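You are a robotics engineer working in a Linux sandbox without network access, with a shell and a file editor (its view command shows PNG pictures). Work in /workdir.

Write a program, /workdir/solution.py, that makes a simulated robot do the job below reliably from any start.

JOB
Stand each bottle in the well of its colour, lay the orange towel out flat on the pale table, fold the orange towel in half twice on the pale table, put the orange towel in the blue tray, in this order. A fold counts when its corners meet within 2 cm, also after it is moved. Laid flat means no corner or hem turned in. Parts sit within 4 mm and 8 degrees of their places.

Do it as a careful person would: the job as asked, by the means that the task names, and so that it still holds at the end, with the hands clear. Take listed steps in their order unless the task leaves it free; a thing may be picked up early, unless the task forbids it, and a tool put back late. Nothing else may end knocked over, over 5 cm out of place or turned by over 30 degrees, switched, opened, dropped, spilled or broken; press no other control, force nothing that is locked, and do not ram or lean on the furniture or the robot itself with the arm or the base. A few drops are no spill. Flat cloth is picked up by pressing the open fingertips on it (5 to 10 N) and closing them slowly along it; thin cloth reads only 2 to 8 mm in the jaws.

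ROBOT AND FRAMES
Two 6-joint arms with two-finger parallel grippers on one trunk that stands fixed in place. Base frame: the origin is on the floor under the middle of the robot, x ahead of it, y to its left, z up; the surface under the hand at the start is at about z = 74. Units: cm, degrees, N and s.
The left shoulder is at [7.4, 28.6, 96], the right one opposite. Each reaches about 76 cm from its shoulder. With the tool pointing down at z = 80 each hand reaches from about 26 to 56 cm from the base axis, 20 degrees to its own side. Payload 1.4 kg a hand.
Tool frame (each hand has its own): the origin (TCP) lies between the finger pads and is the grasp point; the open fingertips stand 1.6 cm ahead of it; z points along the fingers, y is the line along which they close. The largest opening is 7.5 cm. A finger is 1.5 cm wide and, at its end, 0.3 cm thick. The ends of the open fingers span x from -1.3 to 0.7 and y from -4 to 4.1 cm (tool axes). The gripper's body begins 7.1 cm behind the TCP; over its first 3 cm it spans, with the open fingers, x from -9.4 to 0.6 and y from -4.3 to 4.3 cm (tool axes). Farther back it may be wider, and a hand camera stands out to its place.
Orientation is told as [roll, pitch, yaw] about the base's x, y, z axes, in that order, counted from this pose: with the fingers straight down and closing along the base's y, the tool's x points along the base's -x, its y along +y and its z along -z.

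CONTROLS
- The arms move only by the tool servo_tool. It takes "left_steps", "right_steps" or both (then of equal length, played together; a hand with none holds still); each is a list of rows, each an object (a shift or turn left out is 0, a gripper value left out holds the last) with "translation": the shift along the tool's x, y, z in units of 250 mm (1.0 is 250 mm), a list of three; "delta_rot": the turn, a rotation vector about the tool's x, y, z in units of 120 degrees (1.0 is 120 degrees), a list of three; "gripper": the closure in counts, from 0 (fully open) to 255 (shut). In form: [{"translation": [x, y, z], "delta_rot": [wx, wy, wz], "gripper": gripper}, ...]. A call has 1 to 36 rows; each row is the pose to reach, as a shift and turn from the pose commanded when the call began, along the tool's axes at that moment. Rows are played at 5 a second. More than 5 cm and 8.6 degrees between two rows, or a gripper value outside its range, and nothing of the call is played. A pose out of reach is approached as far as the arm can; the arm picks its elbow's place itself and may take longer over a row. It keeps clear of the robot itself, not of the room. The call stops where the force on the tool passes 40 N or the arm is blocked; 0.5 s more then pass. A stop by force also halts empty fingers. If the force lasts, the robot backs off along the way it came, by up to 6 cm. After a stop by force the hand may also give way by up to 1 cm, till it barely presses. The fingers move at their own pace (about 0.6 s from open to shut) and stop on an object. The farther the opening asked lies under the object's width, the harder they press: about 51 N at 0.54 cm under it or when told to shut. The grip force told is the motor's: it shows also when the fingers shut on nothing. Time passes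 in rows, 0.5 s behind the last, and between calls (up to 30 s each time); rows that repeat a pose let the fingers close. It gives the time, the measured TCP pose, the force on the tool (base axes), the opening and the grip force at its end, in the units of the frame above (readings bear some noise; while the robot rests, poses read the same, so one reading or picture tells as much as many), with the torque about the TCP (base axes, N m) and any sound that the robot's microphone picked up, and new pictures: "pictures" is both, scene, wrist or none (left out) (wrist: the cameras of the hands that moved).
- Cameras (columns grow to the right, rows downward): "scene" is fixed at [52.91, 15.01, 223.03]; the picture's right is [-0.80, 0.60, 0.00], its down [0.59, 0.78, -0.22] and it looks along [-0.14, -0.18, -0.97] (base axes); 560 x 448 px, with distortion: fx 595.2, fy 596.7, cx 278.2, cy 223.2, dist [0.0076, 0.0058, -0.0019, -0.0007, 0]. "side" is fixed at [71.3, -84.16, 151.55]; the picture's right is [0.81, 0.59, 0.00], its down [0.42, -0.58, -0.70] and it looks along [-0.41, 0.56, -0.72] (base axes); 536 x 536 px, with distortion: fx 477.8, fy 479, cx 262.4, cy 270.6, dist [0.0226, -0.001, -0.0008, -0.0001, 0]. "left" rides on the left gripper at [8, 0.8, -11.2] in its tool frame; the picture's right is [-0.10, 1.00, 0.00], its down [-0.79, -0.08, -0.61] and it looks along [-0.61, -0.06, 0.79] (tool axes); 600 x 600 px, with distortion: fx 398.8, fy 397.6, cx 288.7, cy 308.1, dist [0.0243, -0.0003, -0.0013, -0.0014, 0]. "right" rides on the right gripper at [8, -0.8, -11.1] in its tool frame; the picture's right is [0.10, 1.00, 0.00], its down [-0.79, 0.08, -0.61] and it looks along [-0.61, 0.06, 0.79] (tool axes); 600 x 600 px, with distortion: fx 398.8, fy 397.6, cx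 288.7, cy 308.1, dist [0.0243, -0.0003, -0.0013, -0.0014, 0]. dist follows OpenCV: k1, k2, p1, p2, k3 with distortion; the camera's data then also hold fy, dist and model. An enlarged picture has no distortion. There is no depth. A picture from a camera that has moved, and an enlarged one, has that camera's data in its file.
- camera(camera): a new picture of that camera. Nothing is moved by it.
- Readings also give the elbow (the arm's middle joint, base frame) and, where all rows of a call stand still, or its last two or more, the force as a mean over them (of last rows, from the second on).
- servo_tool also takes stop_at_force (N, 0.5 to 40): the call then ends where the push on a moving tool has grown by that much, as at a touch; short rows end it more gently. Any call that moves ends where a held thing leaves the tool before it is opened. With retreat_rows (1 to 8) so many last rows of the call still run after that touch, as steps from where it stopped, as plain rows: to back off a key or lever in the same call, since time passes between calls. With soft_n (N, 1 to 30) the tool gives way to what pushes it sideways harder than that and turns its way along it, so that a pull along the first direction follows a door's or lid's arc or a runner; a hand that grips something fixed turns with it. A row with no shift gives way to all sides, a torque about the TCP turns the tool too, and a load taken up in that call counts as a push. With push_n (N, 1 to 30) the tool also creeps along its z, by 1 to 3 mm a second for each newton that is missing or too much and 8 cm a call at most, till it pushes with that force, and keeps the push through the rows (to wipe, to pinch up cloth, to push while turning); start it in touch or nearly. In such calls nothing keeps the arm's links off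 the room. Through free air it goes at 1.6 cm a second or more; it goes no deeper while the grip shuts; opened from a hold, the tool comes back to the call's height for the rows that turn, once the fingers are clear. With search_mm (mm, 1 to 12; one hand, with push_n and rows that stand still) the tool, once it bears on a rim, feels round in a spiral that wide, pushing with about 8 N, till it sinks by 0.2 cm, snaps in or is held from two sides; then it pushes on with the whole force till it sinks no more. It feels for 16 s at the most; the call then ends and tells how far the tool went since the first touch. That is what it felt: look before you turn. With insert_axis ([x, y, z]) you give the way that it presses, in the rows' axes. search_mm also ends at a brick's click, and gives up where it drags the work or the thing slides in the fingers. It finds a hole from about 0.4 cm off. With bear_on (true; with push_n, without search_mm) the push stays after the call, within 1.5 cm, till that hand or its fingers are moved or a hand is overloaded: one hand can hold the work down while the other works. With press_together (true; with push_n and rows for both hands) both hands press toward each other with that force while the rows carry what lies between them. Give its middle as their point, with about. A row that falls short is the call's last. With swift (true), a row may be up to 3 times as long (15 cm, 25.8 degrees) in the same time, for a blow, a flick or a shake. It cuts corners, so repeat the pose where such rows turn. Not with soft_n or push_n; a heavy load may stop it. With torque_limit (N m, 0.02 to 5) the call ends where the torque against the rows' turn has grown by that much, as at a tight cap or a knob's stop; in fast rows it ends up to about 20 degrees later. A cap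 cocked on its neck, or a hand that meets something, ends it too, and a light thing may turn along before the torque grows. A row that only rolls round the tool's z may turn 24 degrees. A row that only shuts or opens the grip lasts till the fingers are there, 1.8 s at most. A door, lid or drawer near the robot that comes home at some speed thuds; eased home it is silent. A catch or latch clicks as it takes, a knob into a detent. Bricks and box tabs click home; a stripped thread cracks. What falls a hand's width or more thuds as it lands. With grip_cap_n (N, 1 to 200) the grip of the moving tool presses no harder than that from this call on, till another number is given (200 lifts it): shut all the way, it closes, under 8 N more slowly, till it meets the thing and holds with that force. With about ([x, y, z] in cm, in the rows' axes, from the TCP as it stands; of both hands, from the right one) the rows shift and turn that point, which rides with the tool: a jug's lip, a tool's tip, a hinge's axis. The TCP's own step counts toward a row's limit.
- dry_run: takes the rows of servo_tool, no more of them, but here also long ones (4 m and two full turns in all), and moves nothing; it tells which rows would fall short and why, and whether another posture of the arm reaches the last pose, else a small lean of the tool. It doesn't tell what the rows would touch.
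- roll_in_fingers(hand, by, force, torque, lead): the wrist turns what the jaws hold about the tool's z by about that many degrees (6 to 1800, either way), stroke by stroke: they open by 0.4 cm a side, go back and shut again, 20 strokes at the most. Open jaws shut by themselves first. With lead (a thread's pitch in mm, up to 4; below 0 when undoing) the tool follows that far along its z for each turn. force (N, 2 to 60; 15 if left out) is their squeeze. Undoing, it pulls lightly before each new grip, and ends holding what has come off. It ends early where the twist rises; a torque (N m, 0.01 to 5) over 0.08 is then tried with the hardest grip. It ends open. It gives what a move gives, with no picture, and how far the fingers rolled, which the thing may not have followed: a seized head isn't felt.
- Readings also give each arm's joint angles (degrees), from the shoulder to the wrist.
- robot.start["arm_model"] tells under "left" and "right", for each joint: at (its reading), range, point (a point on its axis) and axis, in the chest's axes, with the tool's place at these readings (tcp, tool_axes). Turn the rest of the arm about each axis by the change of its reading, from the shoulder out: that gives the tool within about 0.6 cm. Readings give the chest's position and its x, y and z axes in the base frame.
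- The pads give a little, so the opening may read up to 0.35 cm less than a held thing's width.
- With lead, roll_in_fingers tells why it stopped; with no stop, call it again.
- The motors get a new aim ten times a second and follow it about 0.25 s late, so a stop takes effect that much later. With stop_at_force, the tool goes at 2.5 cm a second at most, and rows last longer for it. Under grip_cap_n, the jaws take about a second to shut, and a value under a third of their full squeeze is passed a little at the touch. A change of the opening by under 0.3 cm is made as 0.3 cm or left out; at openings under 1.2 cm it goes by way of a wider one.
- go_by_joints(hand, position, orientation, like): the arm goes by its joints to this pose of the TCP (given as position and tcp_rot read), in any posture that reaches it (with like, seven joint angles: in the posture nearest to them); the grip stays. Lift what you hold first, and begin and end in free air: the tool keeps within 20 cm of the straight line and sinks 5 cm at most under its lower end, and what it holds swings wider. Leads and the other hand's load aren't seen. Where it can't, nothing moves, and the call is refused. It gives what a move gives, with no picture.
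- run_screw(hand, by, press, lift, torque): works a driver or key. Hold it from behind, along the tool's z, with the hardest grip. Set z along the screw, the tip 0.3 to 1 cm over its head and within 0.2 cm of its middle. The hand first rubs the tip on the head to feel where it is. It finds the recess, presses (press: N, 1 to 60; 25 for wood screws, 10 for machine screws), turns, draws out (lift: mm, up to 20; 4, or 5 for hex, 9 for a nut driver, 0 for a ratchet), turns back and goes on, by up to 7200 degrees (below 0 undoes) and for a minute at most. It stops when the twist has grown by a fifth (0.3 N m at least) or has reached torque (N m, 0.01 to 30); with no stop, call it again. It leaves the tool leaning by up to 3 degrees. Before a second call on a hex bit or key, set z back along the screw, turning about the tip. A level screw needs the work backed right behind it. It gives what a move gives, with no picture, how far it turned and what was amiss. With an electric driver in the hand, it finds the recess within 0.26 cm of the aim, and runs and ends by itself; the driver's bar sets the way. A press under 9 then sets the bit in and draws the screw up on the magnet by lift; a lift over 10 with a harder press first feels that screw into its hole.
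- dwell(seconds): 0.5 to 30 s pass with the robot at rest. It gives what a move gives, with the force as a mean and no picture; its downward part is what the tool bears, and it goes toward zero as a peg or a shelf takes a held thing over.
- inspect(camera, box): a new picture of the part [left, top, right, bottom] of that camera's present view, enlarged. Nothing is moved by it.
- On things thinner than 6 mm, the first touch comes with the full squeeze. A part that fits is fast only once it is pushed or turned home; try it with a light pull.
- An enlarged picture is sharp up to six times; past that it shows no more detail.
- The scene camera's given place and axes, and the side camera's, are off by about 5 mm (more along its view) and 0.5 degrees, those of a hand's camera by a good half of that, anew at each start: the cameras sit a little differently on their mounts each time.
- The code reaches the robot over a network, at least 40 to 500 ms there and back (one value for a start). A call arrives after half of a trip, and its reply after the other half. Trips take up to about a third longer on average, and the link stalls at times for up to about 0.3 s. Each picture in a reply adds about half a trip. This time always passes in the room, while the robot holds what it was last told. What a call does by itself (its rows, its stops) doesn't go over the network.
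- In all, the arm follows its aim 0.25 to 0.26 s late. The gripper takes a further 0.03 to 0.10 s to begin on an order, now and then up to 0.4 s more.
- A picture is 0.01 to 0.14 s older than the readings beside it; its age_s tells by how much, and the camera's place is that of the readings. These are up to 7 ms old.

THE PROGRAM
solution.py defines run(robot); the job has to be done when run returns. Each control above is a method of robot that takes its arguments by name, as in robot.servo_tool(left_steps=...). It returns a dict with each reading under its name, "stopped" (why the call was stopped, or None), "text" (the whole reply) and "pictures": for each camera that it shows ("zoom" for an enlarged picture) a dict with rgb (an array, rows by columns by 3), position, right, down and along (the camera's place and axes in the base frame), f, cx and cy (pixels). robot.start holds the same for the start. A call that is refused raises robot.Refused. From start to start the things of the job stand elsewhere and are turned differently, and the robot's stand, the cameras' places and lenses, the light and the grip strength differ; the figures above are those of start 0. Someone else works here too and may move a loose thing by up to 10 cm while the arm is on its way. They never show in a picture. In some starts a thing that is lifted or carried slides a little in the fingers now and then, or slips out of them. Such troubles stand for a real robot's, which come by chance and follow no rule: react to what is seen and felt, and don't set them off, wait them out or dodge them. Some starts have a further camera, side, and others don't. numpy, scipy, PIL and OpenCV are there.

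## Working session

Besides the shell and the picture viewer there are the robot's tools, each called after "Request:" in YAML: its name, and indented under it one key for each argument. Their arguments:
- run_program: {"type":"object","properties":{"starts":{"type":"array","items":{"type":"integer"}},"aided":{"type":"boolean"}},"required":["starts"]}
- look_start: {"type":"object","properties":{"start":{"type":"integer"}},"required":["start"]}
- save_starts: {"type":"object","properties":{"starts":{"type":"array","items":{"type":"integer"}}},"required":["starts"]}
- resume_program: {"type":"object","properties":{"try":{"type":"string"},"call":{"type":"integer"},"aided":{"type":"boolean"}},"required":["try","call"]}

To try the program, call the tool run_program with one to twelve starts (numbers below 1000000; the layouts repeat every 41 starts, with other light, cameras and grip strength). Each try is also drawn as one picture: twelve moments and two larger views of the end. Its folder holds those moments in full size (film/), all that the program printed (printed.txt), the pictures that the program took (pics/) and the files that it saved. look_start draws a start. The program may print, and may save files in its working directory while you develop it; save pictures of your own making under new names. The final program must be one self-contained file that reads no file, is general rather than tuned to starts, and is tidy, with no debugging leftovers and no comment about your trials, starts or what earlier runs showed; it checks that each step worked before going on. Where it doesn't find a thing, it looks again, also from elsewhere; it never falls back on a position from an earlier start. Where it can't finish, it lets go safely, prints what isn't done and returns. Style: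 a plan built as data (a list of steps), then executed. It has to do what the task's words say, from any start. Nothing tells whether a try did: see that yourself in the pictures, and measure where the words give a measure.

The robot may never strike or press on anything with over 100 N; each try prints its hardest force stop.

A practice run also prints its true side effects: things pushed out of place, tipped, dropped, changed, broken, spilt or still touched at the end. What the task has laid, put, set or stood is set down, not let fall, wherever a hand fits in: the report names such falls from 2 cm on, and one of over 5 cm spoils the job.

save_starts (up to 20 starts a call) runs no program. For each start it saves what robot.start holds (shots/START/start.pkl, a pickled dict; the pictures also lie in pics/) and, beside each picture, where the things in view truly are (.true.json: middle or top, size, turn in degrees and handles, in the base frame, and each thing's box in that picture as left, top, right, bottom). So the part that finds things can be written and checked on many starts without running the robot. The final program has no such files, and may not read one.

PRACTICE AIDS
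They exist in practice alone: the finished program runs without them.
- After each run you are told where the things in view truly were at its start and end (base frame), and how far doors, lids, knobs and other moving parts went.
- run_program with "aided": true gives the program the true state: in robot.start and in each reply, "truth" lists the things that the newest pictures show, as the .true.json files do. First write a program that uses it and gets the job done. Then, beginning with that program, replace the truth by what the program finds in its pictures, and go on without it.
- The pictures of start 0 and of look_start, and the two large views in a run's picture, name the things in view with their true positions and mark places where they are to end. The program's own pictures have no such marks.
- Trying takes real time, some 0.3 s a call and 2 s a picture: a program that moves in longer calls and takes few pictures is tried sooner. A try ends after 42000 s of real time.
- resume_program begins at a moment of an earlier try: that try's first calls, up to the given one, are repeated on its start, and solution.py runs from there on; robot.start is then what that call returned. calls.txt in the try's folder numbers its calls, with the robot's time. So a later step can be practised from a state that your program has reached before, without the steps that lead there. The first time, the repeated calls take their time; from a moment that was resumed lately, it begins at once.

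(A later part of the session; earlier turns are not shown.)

```bash
cd /workdir && cat src/p8_towel.py
```

```text
# ---------------------------------------------------------------- laying the towel flat

WORK_AREA = Grid((17, -62), (70, 16), 4)
HIGH_REACH = 73.8


def survey_tray(rig, room):
    for _ in range(3):
        view = rig.look(TABLE.corners())
        with contextlib.suppress(Trouble):
            room.tray = find_tray(view, behind_arms(rig, view.table_points()))
            break
    return view


def survey_towel(rig, room):
    """With the arms out of the way, find the tray and the towel's outline, and check the bottles."""
    raise_hands(rig, room.obstacles())
    clear_view(rig, np.vstack([*WORK_AREA.points(), placed(room.holder.pose, WELLS + 5 * UP)]),
               room.obstacles())
    view, hidden = survey_tray(rig, room), partial(behind_arms, rig)
    rough = find_towel(view, hidden).points[::8]
    view = rig.look(np.vstack([rough + way for way in circle(3, count=8)]))
    room.towel = find_towel(view, hidden, room.layers * LAYER)
    room.top = find_top(view, room.towel, room.layers * LAYER)
    if room.under is not None:
        measure_fold(room)
    dbg_towel(room)  #dbg
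    if not all(shows_seated(view, room, colour) for colour in filter(room.seated, COLOURS)):
        dbg("RESURVEY")  #dbg
        room.bottles = {}
        survey_bench(rig, room)


def plan_lane(obstacles):
    """The room beside the flat towel where it fits best, and the frame of its near edge there."""
    x, y, facing = combinations((23, 25, 27), np.arange(-24, 3, 0.5), range(-16, 17, 4))
    x += abs(facing) / 5
    hems = at_height(combinations(np.linspace(-3, 48, 35), TOWEL_WIDTH * np.r_[-0.5, 0.5]).T, 0)
    points = at_height(np.c_[x, y], BOARD_Z)[:, None] + hems @ turn_by(-facing[:, None] * UP)
    gap = np.min([box_distance(box, at_height(points, box.pose.p[2])).min(1) for box in obstacles], 0)
    best = np.argmin(np.maximum(6 - gap, 0) ** 2 + 99 * (gap < -0.4) + ((x - 23) / 2) ** 2
                     + ((y + 5) / 8) ** 2 + (facing / 8) ** 2)
    return gap[best], frame([x[best], y[best], TABLE_Z], facing[best])


def push_tray(rig, room, by):
    """Push the tray's outer wall: from within to move it aside, and from without to bring it back."""
    before, obstacles = room.tray.p, room.obstacles(but=["tray"])
    wall = -TRAY_SIZE[1] / 2 + 0.2 + 0.9 * np.sign(by)
    tips = placed(room.tray, [[0, wall + 2 * np.sign(by), 2], [0, wall - by, 2]])
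    yaw, lean = combinations(bearing(room.tray.R[:, 1]) - np.r_[0, 180], range(-24, 25, 8))[..., None]
    ways = tip_pose(tips, attitude(yaw + [0, 0], lean))
    cost = (lean[:, 0] / 10) ** 2 + awkwardness(rig, "right", ways, obstacles, 7.0).max(1)
    cost += awkwardness(rig, "right", aloft(chosen(ways, np.s_[:, 0])), obstacles, 7.0)
    dbg("push tray", by, cost.min(), yaw[cost.argmin()], lean[cost.argmin()])  #dbg
    if np.isinf(cost.min()):
        raise Trouble("the tray's wall is out of reach")
    start, end = (chosen(ways, (cost.argmin(), k)) for k in (0, 1))
    hover(rig, {"right": start}, room.obstacles(), 7.0)
    rig.go("right", start, stop_at_force=12)
    room.tray_shift += by
    rig.move({"right": [end, shifted(end, unit(start.p - end.p))]}, speed=5)
    rig.move({"right": [shifted(rig.arms["right"].aim, 4 * UP)]})
    survey_towel(rig, room)
    dbg("tray moved", (before - room.tray.p) @ room.tray.R)  #dbg
    room.tray_shift += np.clip((before - room.tray.p) @ room.tray.R[:, 1] / by - 1, -1, 0.3) * by


def spare_room(room, by=0.0):
    """The room beside the flat towel if the tray is moved aside by so much."""
    tray = slab(shifted(room.tray, -by * room.tray.R[:, 1]), TRAY_SIZE, 0.5)
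    return plan_lane(room.obstacles(but=["tray"]) + [tray])[0]


def make_room(rig, room):
    """Move the tray aside as far as the towel needs, over bare table only."""
    need = next((by for by in (3, 4.5, 6, 7.5, 9) if spare_room(room, by) > 4.3), 10)
    beyond = TRAY_SIZE[1] / 2 + np.arange(3.0, need + 2)
    rows = placed(room.tray, at_height(combinations(-beyond, range(-17, 18))[::-1].T, 0))
    clear_view(rig, rows, room.obstacles())
    view = rig.look(rows)
    taken = (sample(wooden(view), view.pixel(rows)) < 0.5) & view.shows(rows, 2) & ~behind_arms(rig, rows)
    blocked = beyond[taken.reshape(len(beyond), -1).mean(1) > 0.15] - TRAY_SIZE[1] / 2
    dbg("make room", need, taken.reshape(len(beyond), -1).mean(1))  #dbg
    by = np.min(blocked - 1.5, initial=need)
    if by < 1:
        raise Trouble("there is no bare table beside the tray")
    push_tray(rig, room, by)


def confirm_towel(rig, room, hand, point):
    """Make sure, by the camera of a hovering hand, that the towel still lies as it did at this point."""
    view, loop = rig.hand_view(hand), room.towel.points
    inward = unit(np.cross(UP, np.roll(loop, -8, 0) - np.roll(loop, 8, 0)))
    near = norm((loop - point)[:, :2]) < 9
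    bare = wooden(view) & (tint(view)[..., 0] < 0.24)
    cloth = coloured(view, "orange") & (view.rgb[..., 0] > 110)
    for depth, wrong in ((2.5, bare), (-2.5, cloth)):
        probes = np.array([at_height(loop + depth * inward, z)[near] for z in (TABLE_Z, point[2])])
        seen = view.shows(probes).all(0)
        dbg("confirm", hand, depth, seen.sum(), np.sum(sample(wrong, view.pixel(probes)).min(0) > 0.5))  #dbg
        if np.sum(sample(wrong, view.pixel(probes)).min(0) > 0.5) > 0.3 * seen.sum() + 3:
            raise Trouble("the towel is not where it was")


def take_corners(rig, room, corners, pinches, then, freedom):
    """Pinch up two corners of the towel; gives the hands' poses, and the points that they pinned."""
    cost, poses = plan_pinches(rig, pinches, room.obstacles(), freedom, then, play=3.3 * freedom)
    dbg("take corners", cost, {h: (yaw_of(p.R).round(), p.R[:, 2]) for h, p in poses.items()})  #dbg
    if np.isinf(cost):
        raise Trouble("the towel's corners are out of reach")
    hover(rig, poses, room.obstacles(), pinches["left"].opening)
    for hand, corner in zip(HANDS, corners):
        confirm_towel(rig, room, hand, at_height(corner, pinches[hand].anchor[2] + 0.8))
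    pinned = pinch_cloth(rig, pinches, poses)
    dbg_hold(rig)  #dbg
    return poses, pinned


def corner_pairs(outline):
    """Pairs of a left and a right corner, the likeliest ends of a near, short edge first."""
    pairs = []
    for left, right in itertools.permutations(find_corners(outline), 2):
        line, apart = edge_between(left.point, right.point), norm(left.point - right.point)
        facing = abs(bearing(line.R[:, 0]))
        if facing < 100 and 9 < apart < 36:
            cloth = local(line, outline.points)[:, 0]
            doubt = (np.sqrt(min(left.flaw, 16)) + np.sqrt(min(right.flaw, 16))
                     + max(facing - 30, 0) / 10 + line.p[0] / 4 + min(-cloth.min(), cloth.max()) / 3
                     + abs(apart - TOWEL_WIDTH) / (4 if apart < TOWEL_WIDTH else 2))
            pairs.append((doubt, left, right))
    return [pair[1:] for pair in sorted(pairs, key=lambda pair: pair[0])]


def open_edge(outline):
    """The left and right end of a short edge that lies open toward the robot, if there is one."""
    if area_within(outline.points) < 0.5 * TOWEL_LENGTH * TOWEL_WIDTH:
        return None
    for left, right in corner_pairs(outline):
        facing = bearing(left.point - right.point) - 90
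        if (abs(norm(left.point - right.point) - TOWEL_WIDTH + 0.8) < 1.8 and abs(facing) < 45
                and all(corner.flaw < 6 and abs(wrapped(bearing(corner.inward) - facing + 45 * side)) < 20
                        for corner, side in ((left, 1), (right, -1)))):
            return left.point, right.point
    return None


def tip_pinches(room, tip):
    """Pinches at a tip of the towel, and beside it in case it lies against something.

    With both fingertips on a folded towel, a pinch takes the top layer alone and so undoes the folds.
    """
    outline, depth, jaws = (room.top, 7.0, (5.4, 3.0)) if room.layers > 1 else (room.towel, 4.3, (6.2, 8.0))
    depth, height = depth + 0.5 * (room.misses % 3), 0.8 + room.layers * LAYER
    for steps in (0, 10, -10, 20, -20):
        loop = np.roll(outline.points, -norm(outline.points - tip).argmin() - steps, 0)
        inward = unit(np.cross(UP, loop[10] - loop[-10]))
        yield Pinch(loop[0] + depth * inward + height * UP, bearing(inward), *jaws)


def take_tip(rig, room, lane, hands, tips):
    """Pinch up the first of these tips that is in reach; gives the hand and its yaw to the cloth."""
    for tip, hand in itertools.product(tips, hands):
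        later = Pose(placed(lane, [15, 12 * HANDS[hand], 10]), lane.R @ turn("z", -18 * HANDS[hand]))
        for pinch in tip_pinches(room, tip):
            then = {hand: joined(later, inverted(frame(pinch.anchor, pinch.inward)))}
            # Only one way round leaves the wrist the turn that it needs to hang the towel up.
            cost, poses = plan_pinches(rig, {hand: pinch}, room.obstacles(), 12, then, [90 * HANDS[hand]])
            dbg("tip", hand, pinch.anchor, round(pinch.inward), cost)  #dbg
            if np.isfinite(cost):
                hover(rig, poses, room.obstacles(), pinch.opening)
                room.misses += 1
                pinch_cloth(rig, {hand: pinch}, poses)
                room.tries["unfolding"] += room.layers > 1
                room.misses, room.layers, room.laid, room.gap = 0, 1, None, np.inf
                return hand, yaw_to_cloth(pinch, poses[hand])
    raise Trouble("no tip of the towel is in reach")


def tips_near(outline, spot, spread):
    """The outline's tips, those first that are likeliest the corner which is looked for at a spot."""
    return [corner.point for corner in sorted(find_corners(outline), key=lambda corner: (
        norm(corner.point - spot) / spread + np.sqrt(min(corner.flaw, 25))))]


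# The yaw of a hand to cloth that it caught from below, and that so leaves it on its camera's side.
CAUGHT = 180
HANG_HEIGHT = 67.0
# The places (back, down) from which a hand comes to catch the hanging towel's end.
CATCHING = [(9, 2.5), (6, 2.5), (3, 2.5), (-0.3, 2.5), (-0.3, 0)]


def hang(rig, room, lane, hand, yaw):
    """Let the towel hang from one hand alone, high over the lane."""
    other = opposite(hand)
    if rig.arms[other].opening < 3:
        rig.set_jaws([other], FULL_OPENING, rest=2)
    raise_hands(rig, room.obstacles(), [other])
    make_way(rig, other, room.obstacles() + [hanging_room(rig, hand)])
    over = partial(station, {hand: yaw}, Pose(lane.p * [1, 0.55, 1], lane.R), 15)
    halfway = (rig.arms[hand].tip[2] - TABLE_Z + HANG_HEIGHT) / 2
    carry(rig, [over(halfway, 0, -110, 60, 45), over(HANG_HEIGHT, 0, -180, 40, 90)], room.obstacles(), speed=18)


def hanging_room(rig, hand):
    return Box(frame(rig.arms[hand].tip - 28 * UP, 0), 16 * UP, 9.0)


def level_poses(rig, hand, point, obstacles, places, lean, roll, dislike):
    """Nearly level poses that face a point from these places (back, down).

    dislike gives the cost of the bearing that they face.
    """
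    yaw, more, twist = combinations(range(-140, 141, 10), (-20, -13, -6, 0, 6), (-30, -15, 0, 15, 30))
    R = attitude(yaw, lean + more) @ turn_by(np.outer(roll + twist, UP))
    poses = [Pose(point - back * heading(yaw) - down * UP, R) for back, down in places]
    motion = norm(inverse(hand, poses[0]) - inverse(hand, rig.arms[hand].aim))
    obstacles, other = obstacles + [PLATE_BERTH, ball(shoulder(hand), 8.5)], rig.arms[opposite(hand)].aim
    cost = dislike(yaw) + (more / 12) ** 2 + (twist / 25) ** 2 + (motion / 150) ** 2 + np.max(
        [awkwardness(rig, hand, pose, obstacles, FULL_OPENING, other) for pose in poses], axis=0)
    k = cost.argmin(); dbg("level pose", hand, point, yaw[k], lean + more[k], roll + twist[k], cost[k])  #dbg
    if np.isinf(cost.min()):
        raise Trouble("the hanging towel's end is out of reach")
    return [chosen(pose, cost.argmin()) for pose in poses]


def find_lowest(rig, room, hand):
    """The lowest point of the hanging towel, as a hand's camera sees it from two sides at its level."""
    top, obstacles = rig.arms[opposite(hand)].tip, room.obstacles()
    lowest, sights, barred = top - 49 * UP, [], []

    def tried_already(yaw):
        return sum((np.maximum(45 - abs(wrapped(yaw - bearing(way))), 0) / 12) ** 2
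                   for way in barred + [ray for _, ray in sights[-1:]])

    for _ in range(6):
        pose, = level_poses(rig, hand, lowest, obstacles, [(15, -4)], 72, 0, tried_already)
        try:
            approach(rig, {hand: pose}, obstacles + [hanging_room(rig, opposite(hand))],
                     opening=FULL_OPENING, rest=1)
        except Trouble:
            dbg("BARRED", sys.exc_info()[1])  #dbg
            barred.append(pose.R[:, 2])
            continue
        sight = sight_lowest(rig.hand_view(hand))
        if not sight:
            lowest = top + 0.75 * (lowest - top)
        elif abs(sight[1][2]) > 0.22:
            lowest = lowest + 0.7 * (crossing([sight], lowest)[0] - lowest)
        else:
            sights = sights[-1:] + [sight]
            lowest, miss = crossing(sights, lowest)
            dbg("lowest", lowest - top, miss, sight[1]); dbg("     ", *_true_towel())  #dbg
            if sights[0][1] @ sight[1] < 0.95 and miss < 1.3 and norm((lowest - top)[:2]) < 16:
                return lowest
        lowest = top + np.clip(lowest - top, [-10, -10, -55], [10, 10, -22])
    raise Trouble("the hanging towel's end cannot be made out")


def catch_lowest(rig, room, hand):
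    """Take the lowest point of the hanging towel, which is always a corner.

    The hand comes from its own side, so that the towel does not wind round its arm later, and
    with its camera up, so that its slanting fingers reach no cloth higher up.
    """
    top, obstacles = rig.arms[opposite(hand)].tip, room.obstacles()
    for attempt in range(3):
        goal = find_lowest(rig, room, hand) + (1.9 + 0.7 * attempt) * UP
        start, *way = level_poses(rig, hand, goal, obstacles, CATCHING, 80, 180,
                                  lambda yaw: heading(yaw) @ (goal - top) / 4 + 3 * (HANDS[hand] * yaw > -45))
        approach(rig, {hand: start}, obstacles + [hanging_room(rig, opposite(hand))])
        rig.go(hand, *way, speed=14)
        if PICS: rig.hand_view(hand)  #dbg
        rig.set_jaws([hand], 0.0)
        for _ in range(3):
            rig.call("dwell", seconds=0.8)
            if rig.arms[hand].opening < 1:
                break
        if PICS: rig.hand_view(hand); dbg("caught", hand_span(rig), rig.arms[hand].opening, *_true_towel())  #dbg
        if hand in holding(rig):
            return
        rig.go(hand, start, opening=FULL_OPENING)
    raise Trouble(f"the {hand} hand missed the hanging towel's end")


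def tip_over(rig, room, lane, yaws, high):
    """Turn the towel that hangs from the high hand end over end, with the other hand at its foot."""
    length = 0.92 * hand_span(rig)
    span = max(0.54 * length, 19)
    top, drop = HANG_HEIGHT - 5, np.sqrt(max(length ** 2 - span ** 2, 0))
< truncated lines 292-388 >
... * side, LAYER]
        pinches[hand] = Pinch(anchor, bearing(line.R[:, 0]) - side * SPLAY, 5.8, 1.5)
        end = Pose(placed(lane, local(line, anchor) + 3 * UP), lane.R)
        then[hand] = joined(end, inverted(Pose(anchor, line.R)))
    poses, _ = take_corners(rig, room, corners, pinches, then, 6)
    yaws = {hand: yaw_to_cloth(pinches[hand], poses[hand]) for hand in HANDS}
    span = TOWEL_WIDTH + 0.8 - norm(corners[0] - corners[1]) + hand_span(rig)
    carry(rig, [station(yaws, line, 4, 9, span, -SPLAY, 30), station(yaws, line, 8, 28, span, -SPLAY / 2, 45)],
          room.obstacles(), speed=16)
    return yaws, span


def draw_out(rig, room, lane, yaws, span):
    """Set the hanging towel's free end down far away, and draw the rest back to the robot."""
    over, obstacles = partial(station, yaws, lane), room.obstacles()
    reach = next(ahead for ahead in np.arange(52, 0, -0.5) if all(
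        norm((placed(lane, [ahead, side * span / 2, 0]) - shoulder(hand))[:2]) < HIGH_REACH
        for hand, side in HANDS.items()))
    carry(rig, [over(26, 47, span, 0, 60), over(reach, 45.5, span, 0, 60)], obstacles, speed=16, rest=4)
    carry(rig, [over(reach - back, height, span, 0, 60) for back, height in ((0, 43.3), (3, 41.3), (7, 38.5))],
          obstacles, speed=6)
    carry(rig, [over(reach - 19, 27, span, -10, 45), over(max(reach - 30, 14), 16, span, -20, 30),
                over(9.3, 7, span, -SPLAY, 20), over(3.4, 1.6, span, -SPLAY, 15)],
          obstacles + [PLATE_BERTH._replace(rounding=3.8)], speed=11)
    dbg_hold(rig)  #dbg
    let_go(rig, {hand: -lane.R @ heading(-side * SPLAY) for hand, side in HANDS.items()},
           obstacles, (0.7, 1.8))


def flatten_towel(rig, room):
    """Hanging free opens one end of the towel, so it is laid out one way and then the other."""
    lane, edge = plan_lane(room.obstacles())[1], room.layers == 1 and open_edge(room.towel)
    room.tries["edge"] += 1
    if edge and room.tries["edge"] == 2:
        slide_towel(rig, room, edge_between(*edge), 0, [6],
                    [((5, aside), (5, -aside)) for aside in (11, 9)])
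        survey_towel(rig, room)
        return
    if edge and room.tries["edge"] < 5:
        yaws, span = lift_edge(rig, room, lane, edge)
        lay_out = draw_out if room.laid is shake_out else shake_out
    else:
        yaws, span = take_short_edge(rig, room, lane)
        lay_out = shake_out
    room.laid, room.tries["edge"] = lay_out, 0
    lay_out(rig, room, lane, yaws, span)
    dbg("LAID", lay_out.__name__)  #dbg
    survey_towel(rig, room)


def lies_flat(room):
    sharp = [corner for corner in find_corners(room.towel) if corner.flaw < 8]
    return (len(sharp) == 4 and has_size(room, WHOLE_WIDTH, WHOLE_LENGTH, 1.5)
            and area_within(room.top.points) > 0.98 * area_within(room.towel.points))


# ---------------------------------------------------------------- folding and putting away

WHOLE_LENGTH, WHOLE_WIDTH = (43.5, 46.2), (27.8, 31.6)
HALF_LENGTH, HALF_WIDTH = (20.0, 23.8), (11.5, 16.9)
FOLD_TOLERANCE, ROUND_CREASE = 2.0, 2.5

# A fold lifts so many layers, with pinches (depth, opening, tilt) that are set in from the sides.
# The hands rise to the places (ahead, height) of lift, then follow arc to where the far edge is,
# and end short of it and to its left. They leave the edge between them slack by so much.
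Fold = namedtuple("Fold", "layers pinch insets lift arc short aside slack")
# The second fold leaves the inner layers too long by the way round its crease. The first one is laid
# aside by half of that, so that both pairs of corners share it.
FIRST_FOLD = Fold(1, (4.2, 6.2, 3.0), (-2.7, 2.7), [(0, 9), (-3.5, 20)],
                  [(-18, 16), (-9, 13.5), (-3, 6.5)], (-0.1, 0.3), 0.8, -0.5)
SECOND_FOLD = Fold(2, (4.6, 6.7, 9.5), (-2.4, 2.0), [(2, 6), (6, 8.5)],
                   [(-10, 10.5), (-5, 8.5), (-2, 4.5)], (-0.05, -0.3), 0.4, -0.3)
SHARES = np.linspace(0, 1, 7)
TUNE = dict(depth=5.6, aside=-3.0, splay=0, opening=7.4, tilt=15, first=12, dabs=())


def plan_slide(rig, obstacles, frames, twist, spots):
    """The cost and the hands' ways for sliding the towel through frames by two spots on it."""
    yaw, lean, later = combinations(range(-180, 180, 15), *[range(-36, 37, 12)] * 2)[..., None]
    R = attitude(yaw + SHARES * twist, lean + SHARES * (later - lean))
    ways = {hand: tip_pose(frames.p + frames.R @ at_height(spot, 2 * LAYER), R)
            for hand, spot in zip(HANDS, spots)}
    return best_pair(ways, {
        hand: (np.hypot(lean, later)[:, 0] / 30) ** 2
        + awkwardness(rig, hand, way, obstacles, 6.0).max(1)
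        + awkwardness(rig, hand, aloft(chosen(way, np.s_[:, 0])), obstacles, 6.0)
        for hand, way in ways.items()})


def slide_towel(rig, room, now, facing, places, holds, inward=0.0):
    """Press open fingers on the towel, and slide it to one of these places by one of these holds.

    It turns in the middle of the lane, if need be only part of the way, and then goes inward
    by a share of the way to the robot's middle.
    """
    obstacles, plans = room.obstacles(), []
    lane = plan_lane(obstacles)[1]
    for part, ahead, spots in itertools.product((1, 0.5), places, holds):
        twist = part * wrapped(bearing(lane.R[:, 0]) + facing - bearing(now.R[:, 0]))
        path = (np.outer(np.minimum(2 * SHARES, 1), placed(lane, [ahead, 0, 0]) - now.p)
                + np.outer(SHARES ** 3, [0, min(-inward * lane.p[1], 3) * (part == 1), 0]))
        frames = Pose(now.p + path, turn("z", SHARES * twist) @ now.R)
        plans.append(plan_slide(rig, obstacles, frames, twist, spots))
        dbg("slide", spots, twist, plans[-1][0], {h: (yaw_of(w.R)[[0, -1]], w.R[[0, -1], 2, 0]) for h, w in plans[-1][1].items()})  #dbg
        if plans[-1][0] < 4:
            break
    cost, ways = min(plans, key=lambda plan: plan[0])
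    if np.isinf(cost):
        raise Trouble("the towel cannot be slid from where it lies")
    hover(rig, {hand: chosen(way, 0) for hand, way in ways.items()}, obstacles, 6.0)
    rig.travel({hand: [chosen(way, 0)] for hand, way in ways.items()}, speed=8, loaded=True)
    rig.travel({hand: [chosen(way, k) for k in (0, 0, 0, *range(len(way.p)))]
                for hand, way in ways.items()}, speed=5, push_n=2)
    rig.move({hand: [shifted(arm.aim, 2.5 * UP)] for hand, arm in rig.arms.items()})


def turn_towel(rig, room):
    """Slide the halved towel round, so that its hems lie to the right."""
    sheet = fit_sheet(room.towel)
    facing = bearing(sheet.pose.R[:, 0]) - 90 * (sheet.sides[0] < sheet.sides[1])
    slide_towel(rig, room, frame(sheet.pose.p, facing), -95, (17.8, 15.5),
                [((-7.5, 10.5), (7.5, -10.5)), ((-8, 6), (7.5, -11.5))], 0.22)
    survey_towel(rig, room)


def edge_pinches(fold, corners):
    """The pinches at the towel's near corners, and the motion that takes each to the fold's end."""
    near, (depth, opening, tilt), pinches, then = edge_between(*corners[:2]), fold.pinch, {}, {}
    for hand, corner, inset, pitch in zip(HANDS, corners, fold.insets, (20, 0)):
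        anchor = corner + near.R @ [depth, inset, fold.layers * LAYER]
        pinches[hand] = Pinch(anchor, bearing(near.R[:, 0]), opening, tilt)
        end = Pose(anchor + near.R @ [TOWEL_WIDTH - 2 * depth, 0, 2], near.R @ turn("y", -pitch))
        then[hand] = joined(end, inverted(Pose(anchor, near.R)))
    return pinches, then


def fold_over(rig, room, fold):
    """Lay the towel's near edge on its far one.

    The hands turn about the line between them only, or the edge would go slack and ruck up.
    """
    sheet, obstacles, height = fit_sheet(room.towel), room.obstacles(), fold.layers * LAYER
    near, width = edge_between(*sheet.corners[:2]), max(sheet.sides[0], sheet.sides[2] - 0.5)
    pinches, then = edge_pinches(fold, sheet.corners)
    poses, pinned = take_corners(rig, room, sheet.corners, pinches, then, 1.5)
    dbg("layers", [a.opening for a in rig.arms.values()], [(pinned[h] - c) @ near.R for h, c in zip(HANDS, sheet.corners)])  #dbg
    if min(arm.opening for arm in rig.arms.values()) < 0.42 * (fold.layers - 1):
        raise Trouble("a layer of the towel was left behind")
    held = edge_between(*(arm.tip for arm in rig.arms.values()))
    span = norm((pinned["left"] - pinned["right"])[:2]) - fold.slack

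    def arc(line, places):
        return [({hand: Pose(placed(line, [ahead, side * span / 2, rise]), line.R @ held.R.T @ poses[hand].R)
                  for hand, side in HANDS.items()}, 5) for ahead, rise in places]

    carry(rig, arc(held, fold.lift), obstacles, 0.03, speed=12)
    view = rig.look(placed(near, rectangle(30, 38) + [26, 0, 0]))
    far = find_far_edge(find_towel(view, partial(behind_arms, rig), height), near, sheet.sides[2] + 0.3)
    dbg("far edge", far.p, local(edge_between(*sheet.corners[[3, 2]]), far.p), bearing(far.R[:, 0]) - bearing(sheet.corners[3] - sheet.corners[2]) + 90)  #dbg
    dbg_side(rig, 18)  #dbg
    end = edge_between(*(
        placed(far, (pinned[hand] - corner) @ near.R * [-1, 1, 0] + [-short, side * width / 2 + fold.aside, 0])
        for (hand, side), corner, short in zip(HANDS.items(), sheet.corners, fold.short)))
    carry(rig, arc(end, fold.arc), obstacles, 0.03, speed=10)
    carry(rig, arc(end, [(0, 0.8 + 2 * height)]), obstacles, 0.03, speed=5)
    dbg_hold(rig, True)  #dbg
    room.layers, room.under = 2 * fold.layers, placed(far, np.outer([1, -1, 0], [0, sheet.sides[2] / 2 + 0.15, 0])[:2])
    let_go(rig, dict.fromkeys(HANDS, far.R[:, 0]), obstacles, (2.2, 3.3))
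    survey_towel(rig, room)


def measure_fold(room):
    """Tell from a fresh fold's top layer, and from the corners that it covered, how well they meet."""
    hems = hem_frame(room.towel)
    top, widest = corner_reach(room.top.points, hems), corner_reach(room.towel.points, hems, 2.6)
    under, room.under = np.minimum(corner_reach(room.under, hems), widest), None
    if room.layers == 2:
        left, right = room.overhang = (top - under)[:2] - [-0.2, 0.15]
        room.gap = norm(np.array([left, right, right + [0, ROUND_CREASE]])).max()
        dbg("MEASURED 1", left, right, room.gap)  #dbg
    else:
        (left, right), uppermost = room.overhang, top[0] - [0.4, 0.15]
        corners = np.array([under[0] - np.maximum(left, 0), under[0] + np.minimum(left, 0),
                            [uppermost[0] + right[0], widest[0, 1]], uppermost])
        room.gap = norm(corners[:, None] - corners).max()
        dbg("MEASURED 2", *(corners[1:] - corners[0]), room.gap)  #dbg


def corners_meet(room):
    """Whether the last fold measured well, and no layer has slid out since.

    Each time that the towel had to be unfolded again, a little more is let pass.
    """
    hems, limit = hem_frame(room.towel), FOLD_TOLERANCE + 0.1 * (room.tries["unfolding"] - 1)
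    bared = norm(corner_reach(room.towel.points, hems, 2.6) - corner_reach(room.top.points, hems))
    return np.all(np.r_[room.gap, bared] < limit + np.r_[0, 0.2, 0.2, 0.8])


def lies_in_reach(rig, room, fold):
    """Whether the towel lies well for a fold; with each attempt, less is asked."""
    pinches, then = edge_pinches(fold, fit_sheet(room.towel).corners)
    room.tries[fold.layers] += 1
    dbg("in reach", fold.layers, plan_pinches(rig, pinches, room.obstacles(), 1.5, then, play=5)[0])  #dbg
    return plan_pinches(rig, pinches, room.obstacles(), 1.5, then, play=5)[0] < 12 * room.tries[fold.layers]


def halve_towel(rig, room):
    """Fold the flat towel, or first nudge it away from the robot if the hands need the room."""
    if lies_in_reach(rig, room, FIRST_FOLD):
        fold_over(rig, room, FIRST_FOLD)
    else:
        slide_towel(rig, room, fit_sheet(room.towel).pose, 0, [23.0],
                    [((ahead, 10), (ahead, -10)) for ahead in (10, 7, 4)])
        survey_towel(rig, room)


def quarter_towel(rig, room):
    if lies_in_reach(rig, room, SECOND_FOLD):
        fold_over(rig, room, SECOND_FOLD)
    else:
        turn_towel(rig, room)


def has_size(room, across, ahead, ragged=2.4):
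    """Whether the towel is a neat rectangle whose sides are within these bounds."""
    sheet = fit_sheet(room.towel)
    least, most = np.transpose(2 * [across, ahead])
    return sheet.ragged < ragged and np.all((least < sheet.sides) & (sheet.sides < most))


def is_halved(room):
    return ((has_size(room, WHOLE_WIDTH, HALF_LENGTH) or has_size(room, HALF_LENGTH, WHOLE_WIDTH))
            and corners_meet(room))


def is_turned(room):
    return is_halved(room) and abs(bearing(hem_frame(room.towel).R[:, 0]) + 90) < 25


def is_quartered(room):
    return ((has_size(room, HALF_LENGTH, HALF_WIDTH) or has_size(room, HALF_WIDTH, HALF_LENGTH))
            and corners_meet(room))


def is_stowed(room):
    return room.in_tray() == 1 and is_quartered(room)


def put_in_tray(rig, room):
    """Lift the folded towel by all its hems, and lay it along the tray toward the robot."""
    hand, obstacles, corners = "right", room.obstacles(), fit_sheet(room.towel).corners
    hems = min((edge_between(corners[k - 1], corners[k]) for k in range(4)),
               key=lambda edge: edge.R[:, 0] @ hem_frame(room.towel).R[:, 0])
    depth, aside = TUNE["depth"], TUNE["aside"]
    pinch = Pinch(placed(hems, [depth, aside, 3.3 * LAYER]), bearing(hems.R[:, 0]) + TUNE["splay"], TUNE["opening"], TUNE["tilt"])
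    later = Pose(placed(room.tray, [-11, 0, 3]), room.tray.R)
    cost, poses = plan_pinches(rig, {hand: pinch}, obstacles, 2, {hand: joined(later, inverted(hems))})
    dbg("hems", cost, yaw_of(poses[hand].R), poses[hand].R[:, 2])  #dbg
    if np.isinf(cost):
        raise Trouble("the folded towel is out of reach")
    hover(rig, poses, obstacles, pinch.opening)
    confirm_towel(rig, room, hand, hems.p + 3 * UP)
    pinch_cloth(rig, {hand: pinch}, poses)
    dbg("layers", rig.arms[hand].opening, local(hems, rig.arms[hand].tip))  #dbg
    dbg_hold(rig, True)  #dbg

    def along(line, *places):
        return [({hand: Pose(placed(line, [ahead, aside, height]), line.R @ hems.R.T @ poses[hand].R)}, 15)
                for ahead, height in places]

    carry(rig, along(hems, (depth + 2, 11), (depth + 6, 18), (depth + 10, 25)), obstacles, speed=10)
    dbg_hold(rig, True)  #dbg
    for _ in range(3):
        tray, obstacles = room.tray, room.obstacles(but=["tray"]) + tray_walls(room.tray)
        carry(rig, along(tray, (TUNE["first"], 25)), obstacles, speed=12)
        survey_tray(rig, room)
        if norm(room.tray.p - tray.p) < 2:
            break
    dbg_side(rig, 18)  #dbg
    first, last = TUNE["first"], depth - 14
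    carry(rig, along(room.tray, (first, 19), (first - 4, 16)), obstacles, speed=5)
    dbg_side(rig, 18)  #dbg
    carry(rig, along(room.tray, (last + 8, 11), (last + 3.5, 5), (last + 2, 2.8), (last, 2.6)), obstacles, speed=6)
    dbg_hold(rig, True)  #dbg
    let_go(rig, {hand: -room.tray.R @ heading(TUNE["splay"])}, obstacles, TUNE["dabs"])
    survey_towel(rig, room)
```

```bash
cd /workdir && sed -n 288,392p src/p8_towel.py && cat src/p9_job.py
```

```text
    """Turn the towel that hangs from the high hand end over end, with the other hand at its foot."""
    length = 0.92 * hand_span(rig)
    span = max(0.54 * length, 19)
    top, drop = HANG_HEIGHT - 5, np.sqrt(max(length ** 2 - span ** 2, 0))
    first, last = (station(yaws, shifted(lane, HANDS[hand] * (6 - span / 2) * lane.R[:, 1]), 15,
                           paired(hand, top, top - drop), span, paired(hand, -140, -60), 60,
                           paired(hand, 70, 30)) for hand in (high, opposite(high)))
    level = station(yaws, lane, 13, top - drop / 2, max(length, span), -90, 60, 30)
    if PICS: carry(rig, [first, level], room.obstacles(), speed=18); dbg_side(rig, 32)  #dbg
    if PICS: return carry(rig, [last], room.obstacles(), speed=18)  #dbg
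    carry(rig, [first, level, last], room.obstacles(), speed=18)


# Speed, rest and places (ahead, height) that lay a hanging towel away from the robot. Its free end
# has to touch down slowly and at a flat angle, or the hem gets tucked under.
LAYING_AWAY = [(12, 4, [(1.5, 45.5)]), (6, 0, [(3, 44.5), (18, 37.5)]), (15, 0, [(26, 28), (33, 17), (37, 5)])]


def take_next_tip(rig, room, lane, hands, spot):
    """Let the first of these hands go, and pinch up the tip of the towel that lies near a spot."""
    let_go(rig, {hands[0]: lane.R[:, 0]}, room.obstacles())
    clear_view(rig, spot + circle(12), room.obstacles(), hands)
    room.towel = find_towel(rig.look_around(spot, 26), partial(behind_arms, rig))
    dbg_side(rig)  #dbg
    tips = [tip for tip in tips_near(room.towel, spot, 2.5) if norm(tip - spot) < 15]
    return take_tip(rig, room, lane, hands, tips[:2])


def trail_corner(rig, room, lane, hand):
    """Trail a caught corner out and pinch it from the table, so that the towel hangs open from it."""
    hang(rig, room, lane, hand, CAUGHT)
    carry(rig, [station({hand: CAUGHT}, lane, ahead, height, 12, -150, 60, lean) for ahead, height, lean
                in ((9, 42, 45), (8, 19, 40), (19, 12, 35), (30, 3, 25))], room.obstacles(), speed=17)
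    spot = at_height(rig.arms[hand].tip, TABLE_Z) + 2 * lane.R[:, 0]
    return take_next_tip(rig, room, lane, [hand, opposite(hand)], spot)


def exchange_corner(rig, room, lane, yaws, hand):
    """Lay a hand's end of the diagonal away, and take the corner beside the other end; gives its yaw."""
    pair = partial(paired, hand)
    for speed, rest, places in LAYING_AWAY:
        carry(rig, [station(yaws, lane, pair(ahead, 9), pair(height + 1, 9), 24, pair(-130, -50), 60, pair(45, 0))
                    for ahead, height in places], room.obstacles(), speed=speed, rest=rest)
    return take_next_tip(rig, room, lane, [hand], placed(lane, [8, 12 * HANDS[hand], 0]))[1]


def stretch(rig, room, lane, yaws):
    """Lift the towel and draw it taut between the hands; gives the span for that."""
    over, slack = partial(station, yaws, lane, 12), max(0.85 * hand_span(rig), 17)
    carry(rig, [over(24, slack, -SPLAY, 60), over(42, slack, -10, 60)], room.obstacles())
    carry(rig, [over(42, 52, -35, 60)], room.obstacles(), stop_at_force=7)
    dbg("span", slack, hand_span(rig) - 0.7)  #dbg
    dbg_side(rig, 32)  #dbg
    return hand_span(rig) - 0.7


def take_short_edge(rig, room, lane):
    """Go from corner to corner of the crumpled towel, up to a short edge; gives the yaws and span.

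    The hand that came second leads the next time, since its side of the towel hangs out best.
    """
    spot = placed(lane, [5, 12 * HANDS[room.lead], 0])
    tips = tips_near(room.towel, spot, 9) + list(room.towel.points[::30])
    if room.layers > 1:
        tips = tips_near(room.top, placed(hem_frame(room.towel), [11, 11, 0]), 9) + list(room.top.points[::30])
    high, yaw = take_tip(rig, room, lane, [room.lead, opposite(room.lead)], tips)
    for _ in range(5):
        low = room.lead = opposite(high)
        dbg_cap()  #dbg
        yaws = {high: yaw, low: CAUGHT}
        hang(rig, room, lane, high, yaw)
        catch_lowest(rig, room, low)
        diagonal = hand_span(rig) > 43.5
        tip_over(rig, room, lane, yaws, high)
        if diagonal:
            yaws[low] = exchange_corner(rig, room, lane, yaws, low)
            span = stretch(rig, room, lane, yaws)
            if 20.5 < span < 31.5:
                return yaws, span
        else:
            high, yaw = trail_corner(rig, room, lane, low)
    raise Trouble("no short edge of the towel came to hand")


def shake_out(rig, room, lane, yaws, span):
    """Lay the hanging towel away from the robot, so that its free end lies open."""
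    for speed, rest, places in LAYING_AWAY:
        carry(rig, [station(yaws, lane, *place, span, 0, 60) for place in places], room.obstacles(),
              speed=speed, rest=rest)
    let_go(rig, dict.fromkeys(yaws, -lane.R[:, 0]), room.obstacles())


def hand_span(rig):
    return norm(rig.arms["left"].tip - rig.arms["right"].tip)


def lift_edge(rig, room, lane, corners):
    """Lift the towel by the corners of its near edge; gives the hands' yaws, and their span when taut."""
    line, pinches, then = edge_between(*corners), {}, {}
    for (hand, side), corner in zip(HANDS.items(), corners):
        anchor = corner + line.R @ [3.5, -2.7 * side, LAYER]
        pinches[hand] = Pinch(anchor, bearing(line.R[:, 0]) - side * SPLAY, 5.8, 1.5)
        end = Pose(placed(lane, local(line, anchor) + 3 * UP), lane.R)
        then[hand] = joined(end, inverted(Pose(anchor, line.R)))
    poses, _ = take_corners(rig, room, corners, pinches, then, 6)
# ---------------------------------------------------------------- the job

# act makes one attempt and looks at its outcome, and done judges that outcome. After a mishap,
# recover puts down what the hands hold and looks afresh. needs is the step whose outcome this one
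# builds on, and after are steps that go before it but that it can do without.
Step = namedtuple("Step", "name act done recover attempts needs after", defaults=[None, ()])


def recover_bottles(rig, room):
    if not holds_bottle(rig, room):
        room.held = None
        rig.set_jaws(HANDS, 3.9, grip_cap_n=200)
    survey_bench(rig, room)
    if room.held:
        park_bottle(rig, room)


def recover_towel(rig, room):
    """Lay down whatever cloth the hands still hold, and look at it afresh."""
    tips = {hand: rig.arms[hand].tip for hand in holding(rig)}
    top = max((tip[2] for tip in tips.values()), default=TABLE_Z)
    tips = {hand: tip for hand, tip in tips.items() if tip[2] > top - 12}
    with contextlib.suppress(Trouble):
        for hand in set(HANDS) - set(tips):
            rig.set_jaws([hand], 5.0, rest=2)
            raise_hands(rig, room.obstacles(), [hand])
            if top > TABLE_Z + 24:
                make_way(rig, hand, room.obstacles())
        if tips:
            way = placed(plan_lane(room.obstacles())[1], [30, 0, 0]) - np.mean(list(tips.values()), 0)
            way *= top > TABLE_Z + 24
            carry(rig, [({hand: Pose(at_height(tip + along * way, tip[2] + down * (TABLE_Z + 3.5 - tip[2])),
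                                     rig.arms[hand].aim.R) for hand, tip in tips.items()}, 40)
                        for along, down in ((0.7, 0.3), (1, 1))], room.obstacles(but=["tray"]), speed=12)
    rig.set_jaws(HANDS, 5.0)
    survey_towel(rig, room)


def build_plan():
    """The steps of the job, in their order."""
    ready = Step("calibrate the arms and the cameras", calibrate, lambda room: room.calibrated,
                 lambda rig, room: raise_hands(rig, []), 3)
    bench = Step("find the bottles' holder", survey_bench, lambda room: room.holder,
                 recover_bottles, 3, ready)
    bottles = Step("stand each bottle in its well", seat_next_bottle, all_seated,
                   recover_bottles, 30, bench)
    found = Step("find the towel and the tray", survey_towel, lambda room: room.towel and room.tray,
                 recover_towel, 3, bench)
    roomy = Step("make room for the towel", make_room,
                 lambda room: room.in_tray() > 0.4 or spare_room(room) > 3.6, recover_towel, 3)
    flat = Step("lay the towel out flat", flatten_towel, lies_flat, recover_towel, 30,
                found, [bottles, roomy])
    halved = Step("fold the towel in half", halve_towel, is_halved, recover_towel, 16,
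                  flat, [bottles])
    turned = Step("turn the halved towel", turn_towel, is_turned, recover_towel, 10, halved)
    quartered = Step("fold the towel in half again", quarter_towel, is_quartered, recover_towel, 10, turned)
    stowed = Step("put the towel in the tray", put_in_tray, is_stowed, recover_towel, 8,
                  quartered, [bottles])
    tidy = Step("put the tray back", lambda rig, room: push_tray(rig, room, -room.tray_shift),
                lambda room: abs(room.tray_shift) < 2, recover_towel, 3)
    neat = Step("have the corners meet within 2 cm", None, lambda room: room.gap <= FOLD_TOLERANCE, None, 0)
    return [ready, bench, bottles, found, flat, halved, turned, quartered, stowed, tidy, neat]


def carry_out(rig, room, step):
    """Attempt a step until it is done, making good the steps that go before it if need be."""
    while not step.done(room):
        if room.tries[step.name] >= step.attempts or step.needs and not carry_out(rig, room, step.needs):
            return False
        for earlier in step.after:
            carry_out(rig, room, earlier)
        room.tries[step.name] += 1
        dbg("STEP", step.name, room.tries[step.name]); dbg_cap(60 if "flat" in step.name else 200)  #dbg
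        for action in (step.act, step.recover, step.recover, step.recover):
            try:
                action(rig, room)
                break
            except (Trouble, ValueError, cv2.error) as trouble:
                print(f"{step.name}: {trouble}")
                dbg("TROUBLE", trouble, "" if isinstance(trouble, Trouble) else traceback.format_exc())  #dbg
    return True


def run(robot):
    rig, room, undone = Rig(robot), Room(), []
    for step in build_plan():
        if step.needs in undone or not carry_out(rig, room, step):
            undone.append(step)
    print("Not done: " + "; ".join(step.name for step in undone) if undone else "The job is done.")
```

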